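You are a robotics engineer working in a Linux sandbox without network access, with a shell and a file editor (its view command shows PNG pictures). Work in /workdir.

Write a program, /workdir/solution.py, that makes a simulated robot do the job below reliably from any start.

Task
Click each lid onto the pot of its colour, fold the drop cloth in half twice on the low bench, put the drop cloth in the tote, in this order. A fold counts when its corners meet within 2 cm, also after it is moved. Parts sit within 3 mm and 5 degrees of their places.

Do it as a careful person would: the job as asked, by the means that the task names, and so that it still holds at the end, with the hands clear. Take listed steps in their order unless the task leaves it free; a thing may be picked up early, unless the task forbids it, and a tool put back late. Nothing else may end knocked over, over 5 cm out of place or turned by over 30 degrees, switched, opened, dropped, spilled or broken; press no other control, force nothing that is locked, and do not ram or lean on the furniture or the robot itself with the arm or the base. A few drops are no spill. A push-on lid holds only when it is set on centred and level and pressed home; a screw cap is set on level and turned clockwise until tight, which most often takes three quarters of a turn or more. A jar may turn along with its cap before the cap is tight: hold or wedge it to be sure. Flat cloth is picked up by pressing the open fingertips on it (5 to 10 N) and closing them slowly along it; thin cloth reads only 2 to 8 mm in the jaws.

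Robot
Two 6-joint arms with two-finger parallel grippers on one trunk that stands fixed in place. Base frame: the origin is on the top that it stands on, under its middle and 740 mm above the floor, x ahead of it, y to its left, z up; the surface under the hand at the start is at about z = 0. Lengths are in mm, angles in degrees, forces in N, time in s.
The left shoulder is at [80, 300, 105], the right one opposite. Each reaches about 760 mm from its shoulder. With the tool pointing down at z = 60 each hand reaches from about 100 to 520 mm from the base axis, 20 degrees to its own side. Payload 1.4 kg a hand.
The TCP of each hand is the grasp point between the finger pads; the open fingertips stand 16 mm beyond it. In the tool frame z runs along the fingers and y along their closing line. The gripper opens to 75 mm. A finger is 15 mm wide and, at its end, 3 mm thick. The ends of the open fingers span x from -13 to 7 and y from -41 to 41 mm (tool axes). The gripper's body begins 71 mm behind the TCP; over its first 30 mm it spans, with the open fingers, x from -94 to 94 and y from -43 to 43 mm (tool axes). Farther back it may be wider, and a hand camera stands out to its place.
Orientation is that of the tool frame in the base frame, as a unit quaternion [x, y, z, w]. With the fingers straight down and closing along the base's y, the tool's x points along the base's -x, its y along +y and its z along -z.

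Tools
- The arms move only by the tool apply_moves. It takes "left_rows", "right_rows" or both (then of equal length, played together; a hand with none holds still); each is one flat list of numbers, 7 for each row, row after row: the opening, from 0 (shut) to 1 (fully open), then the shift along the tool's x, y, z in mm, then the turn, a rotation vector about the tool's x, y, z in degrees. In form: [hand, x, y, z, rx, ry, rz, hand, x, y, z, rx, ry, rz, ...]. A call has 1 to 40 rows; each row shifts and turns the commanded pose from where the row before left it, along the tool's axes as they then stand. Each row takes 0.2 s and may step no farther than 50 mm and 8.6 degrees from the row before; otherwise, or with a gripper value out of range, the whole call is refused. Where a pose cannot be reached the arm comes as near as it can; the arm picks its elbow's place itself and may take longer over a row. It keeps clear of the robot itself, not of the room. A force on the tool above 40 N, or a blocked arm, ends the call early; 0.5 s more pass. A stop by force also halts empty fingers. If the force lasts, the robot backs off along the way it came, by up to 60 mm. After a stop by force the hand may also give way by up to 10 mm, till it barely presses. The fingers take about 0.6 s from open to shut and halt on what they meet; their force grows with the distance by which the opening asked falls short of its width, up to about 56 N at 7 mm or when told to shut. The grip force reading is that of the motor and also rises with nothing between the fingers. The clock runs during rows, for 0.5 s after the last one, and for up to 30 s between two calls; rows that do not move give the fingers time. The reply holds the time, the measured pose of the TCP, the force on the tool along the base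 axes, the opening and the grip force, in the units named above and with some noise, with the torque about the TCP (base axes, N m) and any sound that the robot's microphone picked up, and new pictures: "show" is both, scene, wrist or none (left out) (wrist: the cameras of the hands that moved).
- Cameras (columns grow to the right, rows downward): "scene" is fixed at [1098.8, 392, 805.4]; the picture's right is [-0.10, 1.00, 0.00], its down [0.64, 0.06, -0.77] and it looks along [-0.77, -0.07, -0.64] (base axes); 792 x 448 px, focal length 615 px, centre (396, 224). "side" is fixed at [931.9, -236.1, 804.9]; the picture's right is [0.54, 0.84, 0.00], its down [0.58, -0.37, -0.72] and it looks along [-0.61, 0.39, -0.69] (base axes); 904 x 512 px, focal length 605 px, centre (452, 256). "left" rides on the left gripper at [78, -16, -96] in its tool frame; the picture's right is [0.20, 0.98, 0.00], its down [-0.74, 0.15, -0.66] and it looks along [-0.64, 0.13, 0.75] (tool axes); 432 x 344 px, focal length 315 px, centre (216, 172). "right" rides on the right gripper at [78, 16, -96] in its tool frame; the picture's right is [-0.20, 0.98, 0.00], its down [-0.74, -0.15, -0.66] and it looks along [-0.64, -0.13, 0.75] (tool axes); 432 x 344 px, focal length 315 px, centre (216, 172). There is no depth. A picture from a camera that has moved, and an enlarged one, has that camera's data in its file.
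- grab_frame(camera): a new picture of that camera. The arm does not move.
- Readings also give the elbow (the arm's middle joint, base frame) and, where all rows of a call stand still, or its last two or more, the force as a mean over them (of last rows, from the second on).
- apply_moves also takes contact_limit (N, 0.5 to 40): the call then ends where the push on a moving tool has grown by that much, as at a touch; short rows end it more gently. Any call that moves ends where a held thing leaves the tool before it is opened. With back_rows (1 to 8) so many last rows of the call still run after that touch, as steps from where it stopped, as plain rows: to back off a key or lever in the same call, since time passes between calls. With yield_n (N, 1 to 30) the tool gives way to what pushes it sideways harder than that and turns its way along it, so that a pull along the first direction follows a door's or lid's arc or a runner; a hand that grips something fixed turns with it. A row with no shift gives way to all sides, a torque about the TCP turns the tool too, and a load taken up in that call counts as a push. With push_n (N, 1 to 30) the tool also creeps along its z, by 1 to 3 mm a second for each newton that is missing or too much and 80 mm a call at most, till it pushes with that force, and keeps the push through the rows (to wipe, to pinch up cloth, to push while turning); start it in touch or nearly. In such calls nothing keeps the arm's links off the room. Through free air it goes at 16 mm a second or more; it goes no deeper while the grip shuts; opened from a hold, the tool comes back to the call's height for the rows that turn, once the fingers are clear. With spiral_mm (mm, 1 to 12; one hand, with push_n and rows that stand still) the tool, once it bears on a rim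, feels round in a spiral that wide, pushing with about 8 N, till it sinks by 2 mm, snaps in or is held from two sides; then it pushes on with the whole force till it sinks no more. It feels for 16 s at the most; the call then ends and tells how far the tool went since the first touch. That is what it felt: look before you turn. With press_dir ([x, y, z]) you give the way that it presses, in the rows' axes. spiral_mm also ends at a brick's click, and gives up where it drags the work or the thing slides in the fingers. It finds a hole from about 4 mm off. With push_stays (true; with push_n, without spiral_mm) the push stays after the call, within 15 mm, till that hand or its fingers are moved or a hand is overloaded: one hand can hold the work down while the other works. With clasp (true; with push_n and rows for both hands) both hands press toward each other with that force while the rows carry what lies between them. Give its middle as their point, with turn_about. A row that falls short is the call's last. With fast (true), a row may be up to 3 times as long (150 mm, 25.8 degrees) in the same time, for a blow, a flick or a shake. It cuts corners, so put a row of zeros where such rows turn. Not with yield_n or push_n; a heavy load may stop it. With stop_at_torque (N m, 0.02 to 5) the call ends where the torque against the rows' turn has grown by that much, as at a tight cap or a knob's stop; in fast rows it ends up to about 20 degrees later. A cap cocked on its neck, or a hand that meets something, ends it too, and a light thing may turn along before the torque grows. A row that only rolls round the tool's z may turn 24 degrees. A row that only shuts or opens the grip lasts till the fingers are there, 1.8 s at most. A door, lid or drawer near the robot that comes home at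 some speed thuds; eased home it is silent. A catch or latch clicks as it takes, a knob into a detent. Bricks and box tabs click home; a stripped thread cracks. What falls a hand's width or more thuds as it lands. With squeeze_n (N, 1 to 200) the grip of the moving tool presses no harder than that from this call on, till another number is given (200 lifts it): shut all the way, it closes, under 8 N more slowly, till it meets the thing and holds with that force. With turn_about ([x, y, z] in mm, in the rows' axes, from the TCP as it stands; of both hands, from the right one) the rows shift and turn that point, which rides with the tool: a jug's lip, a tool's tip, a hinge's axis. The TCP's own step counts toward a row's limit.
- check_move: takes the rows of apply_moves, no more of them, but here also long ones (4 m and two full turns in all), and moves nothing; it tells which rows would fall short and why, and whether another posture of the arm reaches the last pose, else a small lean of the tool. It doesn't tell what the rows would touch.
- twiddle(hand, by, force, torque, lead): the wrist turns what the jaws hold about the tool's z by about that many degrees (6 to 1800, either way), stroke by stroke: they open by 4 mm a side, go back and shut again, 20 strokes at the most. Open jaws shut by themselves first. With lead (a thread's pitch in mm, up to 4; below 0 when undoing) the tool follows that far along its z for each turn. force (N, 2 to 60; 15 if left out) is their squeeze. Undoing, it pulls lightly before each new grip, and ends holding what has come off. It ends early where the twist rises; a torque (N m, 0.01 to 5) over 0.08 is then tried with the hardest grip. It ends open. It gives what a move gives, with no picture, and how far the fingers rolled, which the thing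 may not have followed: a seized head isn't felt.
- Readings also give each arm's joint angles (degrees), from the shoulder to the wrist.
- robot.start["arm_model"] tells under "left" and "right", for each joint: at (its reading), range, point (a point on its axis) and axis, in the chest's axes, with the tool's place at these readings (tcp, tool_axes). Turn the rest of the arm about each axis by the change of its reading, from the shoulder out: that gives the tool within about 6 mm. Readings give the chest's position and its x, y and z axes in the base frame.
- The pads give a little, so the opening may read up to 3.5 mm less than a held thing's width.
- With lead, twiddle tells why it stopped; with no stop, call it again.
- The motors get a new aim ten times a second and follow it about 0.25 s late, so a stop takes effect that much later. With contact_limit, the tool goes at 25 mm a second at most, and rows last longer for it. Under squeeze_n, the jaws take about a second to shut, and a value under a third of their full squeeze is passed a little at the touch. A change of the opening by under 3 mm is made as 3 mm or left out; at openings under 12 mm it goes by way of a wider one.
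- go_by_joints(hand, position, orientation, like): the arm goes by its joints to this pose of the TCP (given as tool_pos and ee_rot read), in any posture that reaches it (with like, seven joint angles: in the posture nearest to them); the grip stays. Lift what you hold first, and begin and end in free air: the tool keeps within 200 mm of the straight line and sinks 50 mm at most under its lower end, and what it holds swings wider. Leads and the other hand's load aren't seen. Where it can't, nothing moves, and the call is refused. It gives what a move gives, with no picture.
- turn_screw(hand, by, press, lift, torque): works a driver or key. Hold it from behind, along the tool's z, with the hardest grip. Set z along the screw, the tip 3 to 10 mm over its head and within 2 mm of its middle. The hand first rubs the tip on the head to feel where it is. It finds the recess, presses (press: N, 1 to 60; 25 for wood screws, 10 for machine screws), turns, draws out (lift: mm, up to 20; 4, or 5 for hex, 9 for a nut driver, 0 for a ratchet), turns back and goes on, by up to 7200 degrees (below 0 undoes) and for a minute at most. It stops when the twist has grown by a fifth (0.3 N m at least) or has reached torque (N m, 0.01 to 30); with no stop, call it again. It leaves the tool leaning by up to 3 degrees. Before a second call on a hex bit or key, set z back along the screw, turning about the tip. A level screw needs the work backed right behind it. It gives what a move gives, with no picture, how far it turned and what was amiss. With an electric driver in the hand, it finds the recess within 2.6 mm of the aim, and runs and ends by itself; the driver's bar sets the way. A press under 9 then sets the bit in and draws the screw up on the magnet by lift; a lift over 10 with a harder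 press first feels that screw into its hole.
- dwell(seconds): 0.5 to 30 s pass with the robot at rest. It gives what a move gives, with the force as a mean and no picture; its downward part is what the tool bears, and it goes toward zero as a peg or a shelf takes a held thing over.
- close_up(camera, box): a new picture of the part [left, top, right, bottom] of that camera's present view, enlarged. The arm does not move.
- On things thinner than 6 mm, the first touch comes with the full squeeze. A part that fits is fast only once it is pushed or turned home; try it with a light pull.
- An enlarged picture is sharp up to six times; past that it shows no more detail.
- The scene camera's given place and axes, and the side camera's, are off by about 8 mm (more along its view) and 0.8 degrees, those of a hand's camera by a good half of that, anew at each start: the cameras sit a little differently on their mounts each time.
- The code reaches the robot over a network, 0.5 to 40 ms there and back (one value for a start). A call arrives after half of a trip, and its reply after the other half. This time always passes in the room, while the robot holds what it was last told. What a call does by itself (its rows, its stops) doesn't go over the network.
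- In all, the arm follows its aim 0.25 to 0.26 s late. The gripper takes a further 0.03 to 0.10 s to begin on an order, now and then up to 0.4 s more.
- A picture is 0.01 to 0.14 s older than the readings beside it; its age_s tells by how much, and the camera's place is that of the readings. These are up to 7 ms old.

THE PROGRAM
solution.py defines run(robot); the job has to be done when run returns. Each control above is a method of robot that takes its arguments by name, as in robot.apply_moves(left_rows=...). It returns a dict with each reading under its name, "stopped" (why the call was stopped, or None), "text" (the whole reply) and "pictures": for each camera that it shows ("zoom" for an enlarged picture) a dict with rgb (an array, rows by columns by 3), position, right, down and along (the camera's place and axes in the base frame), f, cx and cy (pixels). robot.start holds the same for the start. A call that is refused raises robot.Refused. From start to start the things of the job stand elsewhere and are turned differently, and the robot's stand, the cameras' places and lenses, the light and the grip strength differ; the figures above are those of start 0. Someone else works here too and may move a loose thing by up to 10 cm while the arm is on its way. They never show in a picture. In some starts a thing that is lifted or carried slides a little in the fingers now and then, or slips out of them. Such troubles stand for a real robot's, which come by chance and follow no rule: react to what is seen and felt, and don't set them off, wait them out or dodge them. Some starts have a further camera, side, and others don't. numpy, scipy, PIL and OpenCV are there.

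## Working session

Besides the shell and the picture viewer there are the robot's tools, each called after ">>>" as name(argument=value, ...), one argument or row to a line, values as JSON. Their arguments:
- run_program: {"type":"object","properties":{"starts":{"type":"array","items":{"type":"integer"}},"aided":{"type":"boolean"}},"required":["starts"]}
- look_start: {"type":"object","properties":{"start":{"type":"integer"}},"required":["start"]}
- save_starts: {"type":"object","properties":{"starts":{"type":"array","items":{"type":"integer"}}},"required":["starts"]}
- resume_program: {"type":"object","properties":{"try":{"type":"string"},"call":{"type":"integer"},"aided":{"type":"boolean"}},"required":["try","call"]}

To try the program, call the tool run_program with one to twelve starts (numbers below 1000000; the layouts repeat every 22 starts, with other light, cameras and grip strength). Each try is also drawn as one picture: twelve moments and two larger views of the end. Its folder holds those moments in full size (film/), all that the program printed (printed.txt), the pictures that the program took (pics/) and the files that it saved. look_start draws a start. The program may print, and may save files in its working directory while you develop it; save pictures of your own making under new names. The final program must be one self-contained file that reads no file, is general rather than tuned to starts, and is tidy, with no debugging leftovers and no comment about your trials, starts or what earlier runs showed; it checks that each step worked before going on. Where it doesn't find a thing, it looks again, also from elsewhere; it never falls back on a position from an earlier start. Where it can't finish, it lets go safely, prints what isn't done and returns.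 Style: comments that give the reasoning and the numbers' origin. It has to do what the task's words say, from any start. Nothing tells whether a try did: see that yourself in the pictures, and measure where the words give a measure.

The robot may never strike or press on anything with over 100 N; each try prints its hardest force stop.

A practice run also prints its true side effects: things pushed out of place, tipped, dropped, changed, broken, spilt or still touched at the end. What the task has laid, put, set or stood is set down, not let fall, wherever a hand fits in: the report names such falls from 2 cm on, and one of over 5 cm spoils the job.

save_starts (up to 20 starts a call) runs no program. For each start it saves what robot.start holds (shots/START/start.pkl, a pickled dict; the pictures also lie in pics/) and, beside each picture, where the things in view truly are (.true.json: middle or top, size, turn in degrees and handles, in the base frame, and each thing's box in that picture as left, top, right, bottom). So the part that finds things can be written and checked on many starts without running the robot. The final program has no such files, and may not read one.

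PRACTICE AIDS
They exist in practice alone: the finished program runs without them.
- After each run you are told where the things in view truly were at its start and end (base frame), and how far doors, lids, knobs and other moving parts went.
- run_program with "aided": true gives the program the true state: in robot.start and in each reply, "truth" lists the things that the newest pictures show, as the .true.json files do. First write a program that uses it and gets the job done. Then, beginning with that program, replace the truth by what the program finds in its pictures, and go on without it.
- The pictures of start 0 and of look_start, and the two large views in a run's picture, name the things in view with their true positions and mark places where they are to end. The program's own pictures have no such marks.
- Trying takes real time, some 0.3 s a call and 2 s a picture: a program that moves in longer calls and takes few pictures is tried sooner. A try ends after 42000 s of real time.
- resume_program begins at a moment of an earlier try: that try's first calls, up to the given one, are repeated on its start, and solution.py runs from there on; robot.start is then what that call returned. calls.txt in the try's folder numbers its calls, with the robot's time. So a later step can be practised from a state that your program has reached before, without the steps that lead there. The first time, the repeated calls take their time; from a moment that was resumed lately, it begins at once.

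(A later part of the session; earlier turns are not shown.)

```bash
cd /workdir; cat src/i_fold.py src/z_run.py
```

```text
# ----------------------------------------------------------------------------
# Folding: the cloth hangs by one edge, its lower half is dragged onto the bench,
# and the hands come back over it to the lower edge.
# ----------------------------------------------------------------------------

HALF_LONG = LONG / 2 - 4  # the bend takes up a little
# A hanging edge digs in and rolls under, unless it is dragged for about 100 mm while it barely
# bears on the bench. The hands' way for that: ahead of where the edge comes to lie, and up from
# where it just touches.
DRAG_WAY = ((-85, 8), (115, -52))
# For the second fold the hands lift the far side and so drag the near one toward them, to about
# this far from where the far side lay. There the far hand reaches it.
DRAGGED = 190.0


def fit_edge(charts, frame, width):
    """The frame near this one whose open edge and sides part cloth from wood best, or None."""
    ahead, across, skew = grid(np.arange(-100, 171, 5), np.arange(-70, 71, 5), np.arange(-32, 33, 2) * DEG)
    frames = Frames(frame(ahead, width / 2 + across), frame.yaw + skew, frame.side)
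    frames.origin = frames(0, -width / 2)
    if not charts:
        return None
    # 1 is cloth, -1 wood, 0 unseen.
    evidence = np.clip(sum(2 * chart.cloth - chart.seen for chart in charts), -1, 1)
    pairs = [((7, at), (-7, at)) for at in np.linspace(10, width - 10, 20)]
    pairs += [((at, side + way), (at, side - way)) for at in np.linspace(10, 100, 7)
              for side, way in ((0, 7), (width, -7))]
    fits = sum(np.maximum(np.minimum(charts[0].at(evidence, frames(*inner)),
                                     -charts[0].at(evidence, frames(*outer))), 0) for inner, outer in pairs)
    fits -= np.abs(across) / 60  # with no side in view, the cloth is where it was meant to be
    near = fits > fits.max() - 1
    note('fit', fits.max(), near.sum(), frames.origin[near].mean(0), frames.origin[near].std(0), frames.yaw[near].mean() / DEG)
    if fits.max() < 8:
        return None
    return Frames(frames.origin[near].mean(0), frames.yaw[near].mean(), frame.side)


class Folder(Spreader):
    # A frame's origin is the far hand's corner of an edge; the rest of the cloth lies ahead.

    def inward(self, arm, frame):
        """The bisector of the edge's corner on this arm's side."""
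        return frame.yaw + (1 if arm is self.far else -1) * frame.side * np.pi / 4

    def corner_of(self, arm, frame, width):
        return Corner(frame(0, width * (arm is self.near)), self.inward(arm, frame))

    def frame_of(self, corners):
        """The frame whose edge runs between these two corners, and that edge's length."""
        far, near, side = corners[self.far].place, corners[self.near].place, self.near.side
        return Frames(at_height(far, 0), heading(near - far) - side * np.pi / 2, side), norm(near - far)

    def side_of(self, frame):
        """The frame of the far side of the cloth that is folded once."""
        return Frames(frame(HALF_LONG), frame.yaw + frame.side * np.pi / 2, frame.side)

    def fence(self, arm, frame, span):
        """The way from this hand to the other one on an edge."""
        return frame(0, span if arm is self.far else -span) - frame(0)

    def strain_at_corner(self, arm, frames, width, pinch, **options):
        corner = self.corner_of(arm, frames, width)
        return self.strain_at_bench(arm, pinch.place(corner), corner.inward + pinch.yaw, spread=15,
                                    opening=pinch.opening, alone=True, **options)[0]

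    def strain_at_edge(self, frames):
        return sum(self.strain_at_corner(arm, frames, SHORT, nip(1, frames.side), both_ways=True,
                                         fence=self.fence(arm, frames, SHORT - 20)) for arm in self.arms)

    def strain_at_end(self, frames):
        """At the end of the second fold the far arm is stretched and its wrist wound up, and the
        near arm is cramped."""
        side = self.side_of(frames)
        far, near = ((side(DRAGGED - 17, across) - arm.base)[..., :2]
                     for arm, across in ((self.far, 17), (self.near, HALF_LONG - 17)))
        roll = np.abs(wrap(heading(far) - frames.yaw + frames.side * np.pi / 4)) / DEG
        return (shortfall(-norm(far), -600, -700) / 8 + shortfall(norm(near), 260, 195) / 8
                + shortfall(-roll, -100, -150) / 4)

    def strain_of_both_folds(self, frames):
        side = self.side_of(frames)
        return self.strain_at_edge(frames) + self.strain_at_end(frames) + sum(
            self.strain_at_corner(arm, side, HALF_LONG, nip(2, -side.side)) for arm in self.arms)

    def plan_fold(self):
        """The frame in which the cloth's lower edge is to lie."""
        def lying(f):
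            rooms = [np.min([self.room(f(ahead, across)) for across in np.linspace(0, SHORT, 4)], 0)
                     for ahead in (DRAG_WAY[0][0], -10, LONG / 4, LONG / 2)]
            return ((shortfall(rooms[0], 30, -5) + sum(shortfall(room, 50, 25) for room in rooms[1:])) / 5
                    + self.strain_at_end(f))

        def holding(f):
            return sum(self.strain_aloft(arm, f(ahead, across, up))
                       for arm, across in ((self.far, 22), (self.near, SHORT - 22))
                       for ahead, up in ((DRAG_WAY[0][0], LONG - 20), (0.54 * LONG, 0.45 * LONG)))

        def folding(f):
            return sum(self.strain_of_both_folds(Frames(f(ahead), f.yaw, f.side))
                       for ahead in (-10, 15)) / 2 - self.strain_at_end(f)

        return cheapest(self.frames(np.arange(-45, 46, 5), 10), lying, holding, folding)

    def carry_edge(self, frame, width, span, stops, sags=(0, 0), **options):
        """Takes the held edge through these places (ahead, up); each hand lower by its sag."""
        ways = {arm: [frame(ahead, (width + side * span) / 2, up - sag) for ahead, up in stops]
                for arm, side, sag in zip((self.far, self.near), (-1, 1), sags)}
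        self.carry(ways, **options)

    def look_back(self, arm, frame, width):
        """The hand turns about its fingertips till its camera sees the lower edge."""
        yaw, lean, swing = grid(np.arange(60, 151, 10), np.arange(-30, 46, 10), np.arange(-45, 46, 10))
        inward = np.sign(self.inward(arm, frame) - frame.yaw)
        tools = tool_axes(frame.yaw + inward * yaw * DEG, lean * DEG, swing * DEG)
        q, mount = arm.for_tip(arm.tip, tools), self.mounts[arm]
        edge = frame(*grid(np.array([-40, 20, 80]), np.linspace(-30, width + 30, 9)))
        seen = (edge - arm.tip) @ tools @ mount.tool.T + mount.tcp + mount.tool @ TIP
        # The shut fingers hide a wedge below their tips.
        across, down = np.moveaxis(mount.pixel(seen) - mount.pixel(mount.tcp + mount.tool @ TIP), -1, 0)
        share = (mount.shows(seen, 8) & (np.abs(across) > 0.6 * down + 15)).mean(1)
        cost = (30 * (1 - share) + yaw / 30 + np.hypot(lean, swing) / 20
                + shortfall(arm.room_in_joints(q) / DEG, 12, 5)
                + shortfall(self.gap_between(arm, q), 40, 20) / 4)
        best = cost.argmin()
        note('look back', arm.name, cost[best], share[best], yaw[best], lean[best], swing[best])
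        if np.isfinite(cost[best]) and share[best] > 0.15:
            _, axes = pose_line(arm.pose, (arm.pose[0], tools[best]))
            path = arm.for_tip(arm.tip, axes)
            self.follow({arm: path if arm.room_in_joints(path).min() > 0 else joint_line(arm.q, q[best])})
            return self.hand_shot(arm)
        return None

    def lay_lower_half(self, frame, width, span, hang, sags, wishes):
        """Gives the frame in which the lower edge has come to lie, if it shows."""
        (back, high), (ahead, low) = DRAG_WAY
        self.carry_edge(frame, width, span, [(back, hang + 30)], sags, wishes=wishes, speed=180,
                        rest=2, ease=GENTLY)
        see(self, 'hang')
        self.carry_edge(frame, width, span, [(back + 3, hang + high), (ahead, hang + low),
                                             (0.55 * hang, 0.5 * hang)], sags, speed=130)
        shots = [self.look_back(arm, frame, width) for arm in (self.far, self.near)]
        charts = [self.chart(shot, frame(50, width / 2), width / 2 + 130, 2.5) for shot in shots if shot]
        see(self, 'half')
        return fit_edge(charts, frame, width)

    def left_behind(self, arm, corner):
        """Raises a pinch, inward so that it draws at nothing, and looks whether a lower layer
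        still lies there."""
        inward = along(corner.inward)
        self.carry({arm: [arm.tip + 30 * (UP + inward)]}, speed=80)
        chart = self.chart(self.hand_shot(arm), corner.place, 70, 1.0)
        offsets, eye = chart.places - corner.place, chart.shot.place
        wedge = offsets @ inward > np.abs(offsets @ np.cross(UP, inward)) - 8
        # Lines of sight that pass the fingertips on their outer side meet no held cloth.
        passing = chart.places + (eye - chart.places) * arm.tip[2] / eye[2]
        wedge &= (passing - arm.tip) @ inward < -8
        note('behind', chart.cloth[wedge].sum(), 'of', chart.seen[wedge].sum())
        return chart.cloth[wedge].sum() > 40

    def take_stack(self, arm, corner, pinch, layered=False, **options):
        """Pinches all the layers at a corner that lies about there. Gives the corner as seen."""
        for _ in range(5):
            tool, chart = self.approach(arm, corner, pinch, **options)
            seen = chart.stack(corner, 40)
            if not seen:
                self.set_jaws({arm: JAW})
                shot = self.look_at(arm, corner.place, corner.inward, self.drapes(50))
                corner = shot and self.chart(shot, corner.place, 170).stack(corner, 105) or corner
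            elif norm(seen.place - corner.place) > 25:
                corner = seen
            elif self.close_on(arm, seen, pinch, tool):
                if not (layered and self.left_behind(arm, seen)):
                    return seen
                self.set_down_on({arm: seen})
                corner = seen
        raise Trouble("a corner of the cloth is not to be had")

    def find_lower_corners(self, frame, width, span):
        """The hands creep back toward the lower edge till their cameras have its corners."""
        found = {}
        for ahead, up in ((60, 38), (35, 25), (15, 25)):
            self.carry_edge(frame, width, span, [(ahead, up)], speed=80)
            for arm in self.arms:
                expected = self.corner_of(arm, frame, width)
                chart = self.chart(self.hand_shot(arm), expected.place, 90, 0.75)
                corners = [c for c in chart.corners(expected.place, 55, expected.inward, 24 * DEG)
                           if c.square and c.flat]
                note('lower', arm.name, expected.place, corners)
                if corners:
                    found[arm] = corners[0]
            if len(found) == 2:
                break
        return found

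    def span_of(self, width):
        """The hands' distance when they hold an edge of this width."""
        return width - sum(arm.hold.inset[0] for arm in self.arms)

    def double_over(self, frame, width, sags, strain):
        """Brings the held edge over the lower one. Gives that one's corners, if they lie flat
        and where the strain of what follows is low. sags: how much lower each hand must go."""
        arms, span, hang = (self.far, self.near), self.span_of(width), LONG - 11
        wishes = {arm: self.plan_touch(arm, frame(25, (width + side * span) / 2),
                                       self.inward(arm, frame) + arm.hold.yaw, alone=True,
                                       fence=self.fence(arm, frame, span))
                  for arm, side in zip(arms, (-1, 1))}
        aimed, lower, least = frame, {}, strain(frame)[0]
        for attempt in range(7):
            if self.near.tip[2] < 300:
                self.carry_edge(aimed, width, span - 15, [(60, 120), (130, 0.75 * hang), (20, hang + 30)],
                                wishes=wishes, speed=180)
            laid = self.lay_lower_half(aimed, width, span, hang, sags, wishes)
            if not laid:
                continue
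            if max(norm(laid(0, at) - frame(0, at)) for at in (0, width)) < 50 + 10 * attempt:
                # Held cloth hangs straight down, so the hands must stay lower than they are
                # ahead, or the bend rolls too far.
                self.carry_edge(laid, width, span, [(0.5 * hang, 0.43 * hang), (0.3 * hang, 0.22 * hang)],
                                speed=130)
                lower = self.find_lower_corners(laid, width, span)
                if len(lower) == 2:
                    laid = self.frame_of(lower)[0]
                    note('strain', strain(laid)[0], 'planned', least)
                    if strain(laid)[0] < least + 10 * (1 + attempt):
                        return lower
            # A side that hangs short touches late, and so lands too far ahead.
            ahead, across = np.transpose([frame.measure(laid(0, at)) - [0, at] for at in (0, width)])
            note('laid', ahead, across, 'sags', sags)
            sags = np.clip(sags + 0.75 * ahead, -45, 85)
            aimed = Frames(aimed(0, -across.mean()), frame.yaw, frame.side)
        # A hold that is twisted after all folds its side of the cloth over.
        for arm in arms:
            arm.hold.fit &= arm in lower
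        return None

    def change_ends(self, lower):
        """The hands put their worn holds down and nip the lower corners. Gives their distance."""
        frame, width = self.frame_of(lower)
        self.carry_edge(frame, width, self.span_of(width), [(130, 80), (145, 30)], speed=130)
        self.let_go(self.arms)
        see(self, 'put')
        taken = {arm: self.take_stack(arm, lower[arm], nip(1, frame.side), spread=15, both_ways=True,
                                      fence=self.fence(arm, frame, width - 20))
                 for arm in (self.far, self.near)}
        for arm in self.arms:
            arm.hold.neat = arm.hold.fit = True
        see(self, 'nipped')
        return self.frame_of(taken)[1]

    def set_down_on(self, lower):
        """Lets the held corners go onto these."""
        tips = {arm: c.place + turn(2, c.inward) @ arm.hold.inset + 7 * UP for arm, c in lower.items()}
        self.carry({arm: [tip + 6 * UP, tip + 2 * UP] for arm, tip in tips.items()}, speed=50, rest=1)
        for arm, tip in tips.items():
            self.settle(arm, tip, 2, 3)
            note('placed', arm.name, arm.tip - tip, 'yaw off', wrap(yaw_of(arm.pose[1]) - lower[arm].inward - arm.hold.yaw) / DEG, 'inset', arm.hold.inset, 'lower', lower[arm])
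        see(self, 'placed')
        self.let_go(list(lower), 45)

    def fold_once(self):
        """Gives the two pairs of open corners."""
        frame = self.plan_fold()
        for _ in range(3):
            self.take_short_edge()
            save(self, 'short')
            # Cloth leaves a raised hand upward and loops over, which takes up some 30 mm.
            lower = self.double_over(frame, SHORT, np.full(2, 30.0), self.strain_at_edge)
            if lower:
                width = self.change_ends(lower)
                save(self, 'nipped', width=width, frame=frame)
                lower = self.double_over(frame, width, np.zeros(2), self.strain_of_both_folds)
            if lower:
                break
        else:
            raise Trouble("the cloth's lower edge does not lie flat")
        self.set_down_on(lower)
        see(self, 'folded')
        for arm, corner in lower.items():
            top = self.chart(self.hand_shot(arm), corner.place, 100, 0.75).top_corner(corner)
            note('gap', arm.name, 'top at', top, 'lower', corner.place)
        self.carry({arm: [at_height(arm.tip, 110)] for arm in self.arms})
        save(self, 'once', lower=lower)
        return lower

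    # -- the second fold ------------------------------------------------------

    def upright(self, arm, tip, yaw, last, beside=None, fence=None):
        """The posture for the fingertips at this place and about this yaw that tilts the hand
        least, and keeps off the other arm's posture or behind a fence."""
        off, tilt, way = grid(np.arange(-45, 46, 15), np.arange(0, 61, 6), np.arange(0, 360, 20))
        tools = (from_rotvec(np.cross(along(way * DEG), UP) * tilt[:, None] * DEG)
                 @ tool_axes(yaw + off * DEG))
        q = arm.for_tip(tip, tools)
        cost = (np.abs(off) / 5 + tilt / 8 + shortfall(arm.room_in_joints(q) / DEG, 14, 5) / 2
                + np.nan_to_num(norm(q - last)) / (30 * DEG))
        if fence is not None:
            cost += shortfall(norm(fence) - self.bulge(arm, tools, fence, 10), 90, 40) / 8
        good = np.isfinite(cost)
        q, cost = q[good], cost[good]
        if good.any():
            cost += shortfall(self.clearance(arm, q, 30, touch=30), 20, 5) / 3
            if beside is not None:
                cost += shortfall(self.gap_between(arm, q, beside), 35, 5) / 3
        if not np.isfinite(cost).any():
            raise Trouble(f"the {arm.name} hand finds no room over the cloth")
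        return q[cost.argmin()]

    def turn_over(self, side, stops, speed=100):
        """Takes the held side through its stops: the far and the near hand's places, and how much
        of the turn is done. A nip stays untwisted if its hand makes a quarter turn on the way."""
        far, near = self.far, self.near
        postures = {arm: [arm.q] for arm in (far, near)}
        for far_tip, near_tip, turned in stops:
            yaws = {arm: self.inward(arm, side) + 2 * turned * (side.yaw - self.inward(arm, side))
                    - side.side * np.pi / 2 for arm in postures}
            postures[far].append(self.upright(far, far_tip, yaws[far], postures[far][-1],
                                              fence=near_tip - far_tip))
            postures[near].append(self.upright(near, near_tip, yaws[near], postures[near][-1],
                                               beside=postures[far][-1]))
        paths = {arm: through(postures[arm], 10) for arm in postures}
        note('turn', stops[-1], 'gap', self.gap_between(far, paths[far], paths[near]).min(), [np.arccos(-a.forward(paths[a][9::10])[1][:, 2, 2]) / DEG for a in paths])
        if not self.follow(paths, speed, rest=1):
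            raise Trouble(f"the cloth was not carried through: {self.stop}")

    def turn_side(self, side, width, stops):
        """The same for stops ahead of the side, up and turned, with a little slack."""
        self.turn_over(side, [(side(ahead, 23, up), side(ahead, width - 23, up), turned)
                              for ahead, up, turned in stops])

    def take_side(self, side):
        """Nips the far side's two corners: the open ones first, since the other pinch draws at
        the cloth and could part them."""
        far, near, pinch = self.far, self.near, nip(2, -side.side)
        self.among(self.drapes(50), lambda: self.park(side(0, HALF_LONG)[None], [far]))
        corners = {arm: self.corner_of(arm, side, HALF_LONG) for arm in self.arms}
        corners[near] = self.take_stack(near, corners[near], pinch, layered=True, spread=15)
        place = pinch.place(corners[far])
        tool = self.plan_touch(far, place, corners[far].inward + pinch.yaw, spread=15,
                               opening=pinch.opening, alone=True)
        aside = self.upright(near, near.tip, yaw_of(near.pose[1]), near.q,
                             beside=far.for_tip(place + 20 * UP, tool))
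        self.follow({near: joint_line(near.q, aside)}, 80)
        corners[far] = self.take_stack(far, corners[far], pinch, spread=15)
        return corners

    def find_stacks(self, side, width):
        """The hands creep on till their cameras have the lower side's corners."""
        edge, found = Frames(side(DRAGGED), side.yaw + np.pi, -side.side), {}
        for back, up, turned in ((100, 62, 0.85), (70, 38, 1), (50, 28, 1)):
            self.turn_side(Frames(edge.origin, side.yaw, side.side), width, [(-back, up, turned)])
            for arm in self.arms:
                expected = self.corner_of(arm, edge, width)
                seen = self.chart(self.hand_shot(arm), expected.place, 110, 1.0).stack(expected, 45)
                if seen:
                    found[arm] = seen
            if found:
                edge.origin = edge.origin + np.mean([
                    corner.place - self.corner_of(arm, edge, width).place for arm, corner in found.items()], 0)
            see(self, 'creep')
        return {arm: found.get(arm) or self.corner_of(arm, edge, width) for arm in self.arms}

    def fold_again(self, lower):
        far, near = self.far, self.near
        frame, length = self.frame_of(lower)
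        corners = self.take_side(self.side_of(frame))
        side, width = self.frame_of(corners)
        see(self, 'side %d' % width)
        self.turn_side(side, width, [(35, 45, 0), (0, 110, 0.1), (-30, length - 160, 0.25)])
        see(self, 'dragged')
        self.turn_side(side, width, [(DRAGGED - 150, 115, 0.55)])
        return self.end_fold(side, width)

    def end_fold(self, side, width):
        far, near = self.far, self.near
        lower = self.find_stacks(side, width)
        tips = {arm: c.place + arm.hold.inset[0] * along(c.inward) + 11 * UP for arm, c in lower.items()}
        # The open corners matter most, so the far hand gives way if the side is too short. It
        # also stays 10 mm back: a top half that overhangs would keep the fingers off the lower.
        apart = tips[far] - 10 * along(side.yaw) - tips[near]
        tips[far] = tips[near] + unit(apart) * min(norm(apart), width - 30)
        self.turn_over(side, [(tips[far] + 3 * UP, tips[near] + 3 * UP, 1)], 50)
        for arm, tip in tips.items():
            self.settle(arm, tip, 2, 3)
            note('placed', arm.name, arm.tip - tip, 'yaw off', wrap(yaw_of(arm.pose[1]) - lower[arm].inward) / DEG, 'level', np.arcsin(arm.pose[1][2, 1]) / DEG)
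        see(self, 'placed')
        self.lift_off(self.arms)
        for arm in self.arms:
            keep(self, self.hand_shot(arm), 'folded')
        see(self, 'folded')
        save(self, 'twice', lower=lower)
        return lower

    def lift_off(self, arms):
        """Opens the jaws just enough for the cloth to drop out, and draws the hands straight up."""
        self.set_jaws({arm: 20 for arm in arms}, 2)
        for arm in arms:
            arm.hold = None
            arm.wish = arm.pose[1]
        self.carry({arm: [arm.tip + 45 * UP] for arm in arms}, speed=80)
        self.set_jaws({arm: 45 for arm in arms})


# ----------------------------------------------------------------------------
# The job
# ----------------------------------------------------------------------------

PATIENCE = 1700.0  # s on the robot's clock, after which the cloth gets no new attempt


def put_cloth_away(worker):
    """Gives what could not be done. After a setback the cloth is taken up as it lies."""
    while True:
        try:
            if not any(arm.hold for arm in worker.arms):
                worker.look_for_tote()
            inside = worker.stow(worker.fold_again(worker.fold_once()))
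            return [] if inside else ["the cloth hangs over the tote's rim"]
        except Trouble as trouble:
            note('TROUBLE', trouble)
            see(worker, 'trouble')
            worker.regroup()
            if worker.reply["clock"] > PATIENCE:
                for arm in worker.arms:
                    if arm.hold:
                        worker.put_down(arm)
                return [f"the cloth is not folded and stowed: {trouble}"]


def run(robot):
    worker = Stower(robot)
    worker.survey()
    undone = worker.fit_lids()
    save(worker, 'lids')
    undone += put_cloth_away(worker)
    print("Not done: " + "; ".join(undone) if undone else "Done.")
```

```bash
cd /workdir; cat src/f_hands.py src/g_chart.py
```

```text
# ----------------------------------------------------------------------------
# Handling cloth: where the fingertips go matters, the hand's attitude less
# ----------------------------------------------------------------------------

def posture(arm, tip, wish, seed, rounds=4):
    """Joint angles near the seed that bring the fingertips there, with the tool's axes as
    near to the wish as the joints' ranges let them be."""
    q = seed.copy()
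    low, high = arm.ends(9 * DEG)
    high[2] = 45 * DEG  # bent further, the elbow brings the hand too near the arm's foot
    for _ in range(rounds):
        points, axes, tool = arm.chain(q)
        at = points[6] + tool @ TIP
        excess = np.clip(q, low, high) - q
        # Weights in mm per radian: attitude, joint ends, size of the step.
        slopes = np.vstack([np.cross(axes, at - points[:6]).T, 8 * axes.T,
                            np.diag(40.0 * (excess != 0)), 6 * np.eye(6)])
        misfit = np.r_[tip - at, 8 * to_rotvec(wish @ tool.T), 40 * excess, np.zeros(6)]
        step = np.linalg.lstsq(slopes, misfit, rcond=None)[0]
        q += step / max(1, np.abs(step).max() / (4 * DEG))
    return q


def through(stops, count):
    """So many points on each leg of the way through these stops."""
    return np.vstack([np.linspace(a, b, count + 1)[1:] for a, b in zip(stops, stops[1:])])


def yaw_of(tool):
    """The yaw of tool_axes."""
    return heading(tool[..., 1]) - np.pi / 2


def shortfall(value, wanted, least):
    """A cost that grows as a value falls below what is wanted; endless below the least."""
    return np.where(value < least, np.inf, np.maximum(wanted - value, 0))


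class Layer:
    """Cloth that lies anywhere on the bench up to this height."""

    def __init__(self, height):
        self.height = height

    def distance(self, points):
        return points[..., 2] - self.height


class Drape:
    """Cloth that hangs from a hand."""

    def __init__(self, tip):
        self.tip = tip

    def distance(self, points):
        return post_distance(points, self.tip, 45, self.tip[2] - 20)


class Hands(LidFitter):
    # -- planning -------------------------------------------------------------

    def from_front(self, points):
        """How far these places lie from the bench's front edge, 230 mm beyond the board's middle."""
        return self.board_pose[0][0] + 230 - points[..., 0]

    def room(self, points):
        """How far these places lie from all that stands on the bench, and from its front edge."""
        # The board is 310 by 170 mm. What stands on it keeps 15 mm from its edge.
        middle, yaw = self.board_pose
        above, points = points[..., 2] > 25, at_height(points, 0)
        gaps = [box_distance(points, middle, yaw, [155, 85, 999]) + 15 * above,
                self.from_front(points), points[..., 0] + 60, norm(points) - 60]
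        gaps += [box_distance(points, at_height(arm.base, 0), 0, [45, 105, 999])
                 for arm in self.arms]
        gaps += [norm(points - at_height(lid.place, 0)) - Lid.RADIUS for lid in self.lids.values()]
        if self.tote:
            gaps.append(box_distance(points, self.tote.place, heading(self.tote.axes[:, 0]),
                                     np.r_[Tote.HALF, 999]))
        return np.min(gaps, 0)

    def room_for_fingers(self, places, tools, opening):
        return np.minimum(*(self.room(places + side * (opening / 2 + 4) * tools[..., 1])
                            for side in (-1, 1)))

    @staticmethod
    def bulge(arm, tools, way, opening):
        """How far the hand stands out beyond its fingertips in this direction."""
        spheres = arm.hand_bulk(opening)
        return ((unit(way)[..., None, :] @ tools)[..., 0, :] @ (spheres[:, :3] - TIP).T
                + spheres[:, 3]).max(-1)

    def strain_aloft(self, arm, tips):
        """The cost of holding the fingertips at these places (N, 3) in the air."""
        leans = np.arange(0, 121, 12)
        tools = tool_axes(heading(tips - arm.base)[:, None] + 0 * leans, leans * DEG)
        q = arm.for_tip(tips[:, None], tools)
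        cost = shortfall(arm.room_in_joints(q) / DEG, 20, 8) / 2 + leans / 60
        q = q[np.arange(len(q)), cost.argmin(1)]
        return (cost.min(1) + shortfall(self.clearance(arm, q, 0), 45, 15) / 10
                + shortfall(norm((tips - arm.base)[:, :2]), 270, 205) / 20)

    def strain_at_bench(self, arm, places, yaws, spread=30, both_ways=False, opening=50,
                        fence=None, alone=False):
        """For each place the cost and the tool axes of the easiest way to touch it, facing
        within so many degrees of its yaw (or, both ways, of the opposite one). A fence is the
        way from there to where the other hand will be."""
        places, yaws = np.atleast_2d(places), np.atleast_1d(yaws)
        single = len(places) == 1
        off, back, lean = grid(np.arange(-spread, spread + 1, 5 if single else 15),
                               np.arange(1 + both_ways), np.arange(-20, 41, 5 if single else 10))
        tools = tool_axes(yaws[:, None] + (off + 180 * back) * DEG, lean * DEG + 0 * yaws[:, None])
        q = np.array([arm.for_tip(places[:, None] + up * UP, tools) for up in (0, 45)])
        cost = shortfall(arm.room_in_joints(q).min(0) / DEG, 14, 4)
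        cost += np.abs(lean - 8) / 8 + np.abs(off) / 5 + 4 * back
        cost += shortfall(self.room_for_fingers(places[:, None], tools, opening), 25, 10) / 3
        if fence is not None:
            fence = np.atleast_2d(fence)[:, None]
            cost += shortfall(norm(fence) / 2 - self.bulge(arm, tools, fence, opening), 32, 20) / 2
        rows, best = np.arange(len(places))[:, None], np.argsort(cost)[:, :150 if single else 5]
        q, cost = q[:, rows, best], cost[rows, best]
        cost += shortfall(self.clearance(arm, q[0], opening, touch=30), 25, 4) / 3
        if single and not alone:
            cost += shortfall(self.gap_between(arm, q).min(0), 35, 8) / 3
        return cost.min(1), tools[rows[:, 0], best[rows[:, 0], cost.argmin(1)]]

    def plan_touch(self, arm, place, yaw, **options):
        cost, tools = self.strain_at_bench(arm, place, yaw, **options)
        if np.isinf(cost[0]):
            raise Trouble(f"the cloth lies out of the {arm.name} hand's reach")
        return tools[0]

    # -- moving ---------------------------------------------------------------

    def tip_path(self, arm, tips, wish=None):
        """A joint path along these fingertip places. The attitude goes over to a new wish,
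        and as the hand rises to fingers that point outward, which reach highest."""
        # The wrist cannot hold the hand up right in front of its own foot.
        out = (tips - arm.base) * [1, 1, 0]
        tips = tips + unit(out) * np.maximum(np.minimum(215, 120 + tips[:, 2] / 2) - norm(out), 0)[:, None]
        old, arm.wish = arm.wish, arm.wish if wish is None else wish
        lows = pose_line((UP, old), (UP, arm.wish), len(tips) + 1)[1][1:]
        highs = tool_axes(heading(tips - arm.base), 70 * DEG + 0 * tips[:, 2])
        share = np.clip((tips[:, 2:] - 130) / 380, 0, 1)
        path = [arm.q]
        for tip, axes in zip(tips, lows @ from_rotvec(to_rotvec(lows.swapaxes(1, 2) @ highs) * share)):
            path.append(posture(arm, tip, axes, path[-1]))
        place, tool = arm.forward(np.array(path[1:]))
        if norm(place + tool @ TIP - tips).max() > 15:
            raise Trouble(f"the {arm.name} arm cannot reach")

    def carry(self, ways, wishes=None, speed=150.0, rest=0, ease=(2, 3)):
        """Moves these arms' fingertips together through their stops."""
        paths = {arm: self.tip_path(arm, through([arm.tip, *stops], max(4, 48 // len(stops))),
                                    (wishes or {}).get(arm)) for arm, stops in ways.items()}
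        arm = next(iter(paths))
        note('carry', {a.name: ways[a][-1] for a in ways}, 'gap', self.gap_between(arm, paths[arm], paths.get(self.other(arm))).min(), 'clear', [int(self.clearance(a, paths[a], touch=60).min()) for a in paths])
        if not self.follow(paths, speed, rest, ease):
            raise Trouble(f"the cloth was not carried through: {self.stop}")

    def among(self, cloth, move):
        """Makes a free move that also keeps off the cloth."""
        things, self.things = self.things, self.things + cloth
        try:
            return move()
        finally:
            self.things = things

    def look_at(self, arm, target, yaw, cloth, distance=270):
        """A picture of a place from about that far, as steep as can be, facing about this way;
        None if the camera cannot get there."""
        off, lean, far = grid(np.arange(-90, 91, 15), np.arange(-25, 46, 10),
                              np.arange(220, 461, 40))
        tools, mount = tool_axes(yaw + off * DEG, lean * DEG), self.mounts[arm]
        sight = tools @ (mount.ray(mount.size * [0.5, 0.28]) @ mount.tool)
        q = arm.inverse(target - far[:, None] * sight - tools @ mount.mount[0], tools)
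        cost = np.abs(off) / 12 + np.abs(far - distance) / 30 + 12 * (1 + sight[:, 2])
        cost += shortfall(arm.room_in_joints(q) / DEG, 12, 4)

        def go():
            free = np.flatnonzero(self.is_free(arm, q, 20))
            for k in free[np.argsort(cost[free])][:8]:
                path = self.route(arm, q[k])
                if path is not None and self.follow({arm: path}, 260):
                    return self.hand_shot(arm)
            return None

        return self.among(cloth, go)

    def squeeze_on(self, arm, place, tool, force=7.0):
        """From just above: presses the open fingertips on the cloth and shuts them slowly."""
        self.straight(arm, place + 7 * UP - tool @ TIP, tool, speed=50, rest=1)
        self.settle(arm, place + 6 * UP, 3, 3)
        self.dip(arm, arm.tip[2] - place[2])
        rest = arm.aim
        self.bear(arm, -force * UP, rest)
        note('pressed', arm.tip - place, self.reply[arm.name + '_force'], 'level', np.arcsin(arm.pose[1][2, 1]) / DEG)
        # The press reads 14 N at most. More means that a finger stands on something.
        if self.reply[arm.name + "_force"][2] > 18:
            self.bear(arm, 0 * UP, rest, 2)
            return False
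        # Under squeeze_n the jaws shut slowly, and then keep squeezing as the cloth gives.
        # Rows that stand quite still would each wait for the fingers.
        stir = np.outer(np.arange(8) % 2, np.eye(6)[5]) * 0.3 * DEG
        if not self.send({arm: arm.aim + stir}, {arm: np.zeros(8)}, squeeze_n=50):
            self.bear(arm, -force * UP, rest)
            self.send({arm: [arm.aim] * 2}, squeeze_n=50)
        self.bear(arm, 0 * UP, rest, 2)
        arm.wish = tool
        note('shut', arm.tip - place, arm.opening, arm.squeeze)
        return arm.opening >= 0.6  # empty jaws read 0, a single layer about 1.5 mm


# ----------------------------------------------------------------------------
# Seeing the cloth on the bench
# ----------------------------------------------------------------------------

HEM = 9.0  # a dark stitch line runs this far inside each edge


class Corner:
    """A corner of the cloth's outline; inward is the heading of its bisector."""

    def __init__(self, place, inward):
        self.place, self.inward = at_height(place, 1.0), inward
        self.angle = 90 * DEG
        self.straight = 0.0  # the share of the worse edge that lies on a line
        self.hems = np.zeros(2)  # how dark the stitch lines are, right and left

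    def edge(self, side):
        """The way along the right (-1) or left (1) edge, and the way out over it."""
        way = self.inward + side * self.angle / 2
        return along(way), along(way + side * np.pi / 2)

    @property
    def square(self):
        return abs(self.angle - 90 * DEG) < 14 * DEG and self.straight > 0.6

    @property
    def flat(self):
        """Only a true corner that lies about flat shows the stitch line along both edges."""
        return self.hems.min() > 0.012 and 55 < self.angle / DEG < 115 and self.straight > 0.45

    @property
    def likely(self):
        """Worth a closer look; from afar the stitches are faint."""
        return self.flat or self.square and (self.hems.min() > 0 or self.hems.max() > 0.03)

    def __repr__(self):
        return 'Corner(%s in %.0f angle %.0f straight %.2f hems %s)' % (self.place[:2], self.inward / DEG, self.angle / DEG, self.straight, self.hems * 100)


class Chart:
    """A square of the bench as seen from above, drawn from one picture."""

    def __init__(self, shot, centre, half, room, step=1.0, z=1.0):
        self.shot, self.step = shot, step
        count = len(np.arange(-half, half + 1, step))
        self.places = square_round(centre, half, step, z).reshape(count, count, 3)
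        # Things up to the pots' and the tote's height may stand in the line of sight.
        way = shot.place - self.places
        self.seen = shot.sees(self.places)
        for up in (0, 30, 62):
            self.seen &= room(self.places + way * up / way[..., 2:]) > 4
        blur = max(0.6, 0.5 * step / shot.mm_per_pixel(centre))
        rgb = cv2.GaussianBlur(shot.rgb.astype(np.float32), (0, 0), blur)
        red, self.light, blue = (np.log(shot.sample(rgb[..., c], self.places) + 6) for c in range(3))
        # Cloth that faces up is about 0.25 paler than the wood. The weight of red is the one
        # at which the warm sun and its shadows cancel.
        self.pale = blue - 0.75 * red
        self.pale -= self.level_of_wood()
        self.cloth = np.clip((self.pale - 0.05) / 0.12, 0, 1) * self.seen

    def level_of_wood(self):
        """A plane through the commonest low values; sheen and lens shade tilt it."""
        if self.seen.sum() < 200:
            return 0.0
        offsets = (self.places - self.places.mean((0, 1)))[..., :2] / 100
        terms = np.dstack([offsets, np.ones(self.seen.shape)])
        level = np.percentile(self.pale[self.seen], 30)
        for _ in range(5):
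            wood = self.seen & (np.abs(self.pale - level) < 0.08)
            a = terms[wood]
            level = terms @ np.linalg.solve(a.T @ a + np.diag([0.03, 0.03, 1e-6]) * (len(a) + 1),
                                            a.T @ self.pale[wood])
        return level

    def at(self, image, points):
        index = (np.asarray(points) - self.places[0, 0]) / self.step
        return map_coordinates(image, [index[..., 0], index[..., 1]], float, order=1)

    def corner_fits(self, places, headings, length=40):
        """How well right angles at these places, facing these ways, part cloth from wood."""
        fits = []
        for way in headings:
            sides = []
            for side in (-1, 1):
                ahead, out = Corner(UP, way).edge(side)
                inner = np.arange(7, length, 4)[:, None] * ahead - 3.5 * out
                outer = np.arange(-9, length, 4)[:, None] * ahead + 4 * out
                inside, outside = (self.at(self.cloth, places[:, None] + strip).mean(1)
                                   for strip in (inner, outer))
                unseen = 1 - self.at(self.seen, places[:, None] + outer).mean(1)
                sides.append(inside - outside - 0.6 * unseen)
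            fits.append(np.minimum(*sides))
        return np.array(fits)

    def stack(self, expected, reach):
        """The outline's corner where several layers lie on each other, or None."""
        places = square_round(expected.place, reach, 1.5, 1.0)
        headings = expected.inward + np.arange(-21, 22, 3) * DEG
        fits = self.corner_fits(places, headings, 56)
        way, k = np.nonzero(fits > fits.max() - 0.06)
        corner = Corner(places[k].mean(0), headings[way].mean())
        for k, side in enumerate((-1, 1)):
            corner.hems[k] = self.stitches(corner, side, np.arange(5, 24, 0.5)).max()
        note('stack', fits.max(), corner, 'expected', expected.place)
        return corner if fits.max() > 0.45 else None

    def corners(self, near, reach, inward, spread):
        """The corners within reach of a place that face about this way, the best first."""
        rim = cv2.morphologyEx((self.cloth > 0.5).astype(np.uint8), cv2.MORPH_GRADIENT,
                               np.ones((5, 5), np.uint8)) > 0
        rim &= self.seen & (norm((self.places - near)[..., :2]) < reach)
        every = max(1, round(2 / self.step))
        places = self.places[::every, ::every][rim[::every, ::every]]
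        headings = inward + np.arange(-spread, spread + DEG, 8 * DEG)
        fits = self.corner_fits(places, headings)
        found = []
        while fits.size and fits.max() > 0.45 and len(found) < 4:
            way, k = np.unravel_index(fits.argmax(), fits.shape)
            found.append(self.refine(Corner(places[k], headings[way])))
            fits[:, norm(places - places[k]) < 22] = 0
        return sorted(found, key=lambda c: (c.flat, c.square), reverse=True)

    def refine(self, corner):
        """Lays the corner's two edges on the steepest steps from cloth to wood."""
        lengths = np.arange(5, 46, 1.5)
        for reach in (6, 3):
            steps = np.arange(-reach - 2, reach + 2.1, 0.5)
            lines, shares = [], []
            for side in (-1, 1):
                ahead, out = corner.edge(side)
                points = corner.place + lengths[:, None, None] * ahead + steps[:, None] * out
                pale = self.at(self.pale, points)
                drop = pale[:, :-6] - pale[:, 6:]
                found = steps[3:-3][drop.argmax(1)]
                seen = self.at(self.seen, points).min(1) > 0.9
                sharp = seen & (drop.max(1) > 0.06)
                weights, line = sharp.astype(float), np.zeros(2)
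                terms = np.c_[np.ones(len(lengths)), lengths / 25]
                for _ in range(4):
                    weighted = terms.T * weights
                    line = np.linalg.solve(weighted @ terms + 0.02 * np.eye(2), weighted @ found)
                    weights = sharp / (1 + (found - terms @ line) ** 2)
                shares.append((weights > 0.35).sum() / max(seen.sum(), 14))
                lines.append((corner.place + line[0] * out, unit(ahead + line[1] / 25 * out)))
            (a, right), (b, left) = lines
            shift = np.linalg.solve(np.c_[right[:2], -left[:2]], (b - a)[:2])[0]
            corner.place, corner.inward = a + shift * right, heading(right + left)
            corner.angle, corner.straight = np.arccos(right @ left), min(shares)
        for k, side in enumerate((-1, 1)):
            corner.hems[k] = self.stitches(corner, side, HEM + np.arange(-2, 2.1, 0.5)).max()
        return corner

    def stitches(self, corner, side, insets):
        """How much darker than their two sides lines at these insets from an edge are."""
        ahead, out = corner.edge(side)
        points = (corner.place + np.arange(12, 46, 1.5)[:, None, None] * ahead
                  - insets[:, None] * out)
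        apart = max(2.0, 2.2 * self.shot.mm_per_pixel(corner.place)) * out
        middle, *sides = (self.at(self.light, points + k * apart) for k in (0, -1, 1))
        seen = self.at(self.seen, points).min(1) > 0.9
        if seen.sum() < 6:
            return 0 * insets
        return np.median((np.minimum(*sides) - middle)[seen], axis=0)

    def top_corner(self, corner, reach=45):
        """Where layers lie on each other at this corner: the place of the top one's corner, or
        None. Its stitch lines make the innermost dark angle."""
        apart = max(2.0, 2.2 * self.shot.mm_per_pixel(corner.place))
        apexes = square_round(corner.place + HEM * np.sqrt(2) * along(corner.inward), reach, 1.0, 1.0)
        headings = corner.inward + np.arange(-18, 19, 3) * DEG
        fits = []
        for way in headings:
            sides = []
            for side in (-1, 1):
                ahead, out = Corner(corner.place, way).edge(side)
                middle, *flanks = (self.at(self.light, self.places + k * apart * out) for k in (0, -1, 1))
                darkness = (np.minimum(*flanks) - middle) * self.seen
                line = apexes[:, None] + np.arange(2, 34, 2.0)[:, None] * ahead
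                sides.append(np.percentile(self.at(darkness, line), 30, axis=1))
            fits.append(np.minimum(*sides))
        fits = np.array(fits)
        way, k = np.nonzero(fits > max(0.012, 0.4 * fits.max()))
        if not len(k):
            return None
        inner = apexes[k] @ along(corner.inward)
        best = np.where(inner > inner.max() - 4, fits[way, k], 0).argmax()
        note('top', fits.max() * 100, fits[way[best], k[best]] * 100, (headings[way[best]] - corner.inward) / DEG)
        return apexes[k[best]] - HEM * np.sqrt(2) * along(headings[way[best]])

    def disc(self, radius):
        return cv2.getStructuringElement(cv2.MORPH_ELLIPSE, (2 * round(radius / self.step) + 1,) * 2)

    def silhouette(self):
        """Where crumpled cloth hides the wood, and where that can be told. Its shaded sides
        are not pale, but sharp edges enclose them. The wood's grain runs along y."""
        smooth = cv2.GaussianBlur(self.pale, (0, 0), 1.5 / self.step)
        slope_x, slope_y = np.gradient(smooth, self.step)
        slope = np.hypot(0.5 * slope_x, slope_y)
        sure = cv2.erode(self.seen.astype(np.uint8), self.disc(5)) > 0
        grain = np.median(slope[sure]) if sure.any() else 0
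        mask = sure & ((slope > max(0.012, 5 * grain)) | (smooth > 0.13))
        mask = cv2.morphologyEx(mask.astype(np.uint8), cv2.MORPH_CLOSE, self.disc(6))
        mask = cv2.erode(binary_fill_holes(mask).astype(np.uint8), self.disc(2))
        return cv2.morphologyEx(mask, cv2.MORPH_OPEN, self.disc(4)), sure


def cloth_places(charts):
    """The largest patch that most of these charts show as cloth. What stands high above the
    bench falls on other places in each view, and is voted out."""
    masks, sure = np.array([chart.silhouette() for chart in charts]).swapaxes(0, 1)
    cloth = (masks & sure).sum(0) > 0.6 * sure.sum(0)
    labels = cv2.connectedComponents(cv2.dilate(cloth.astype(np.uint8), charts[0].disc(8)))[1]
    largest = np.bincount(labels[cloth], minlength=1).argmax()
    return charts[0].places[cloth & (labels == largest)]
```

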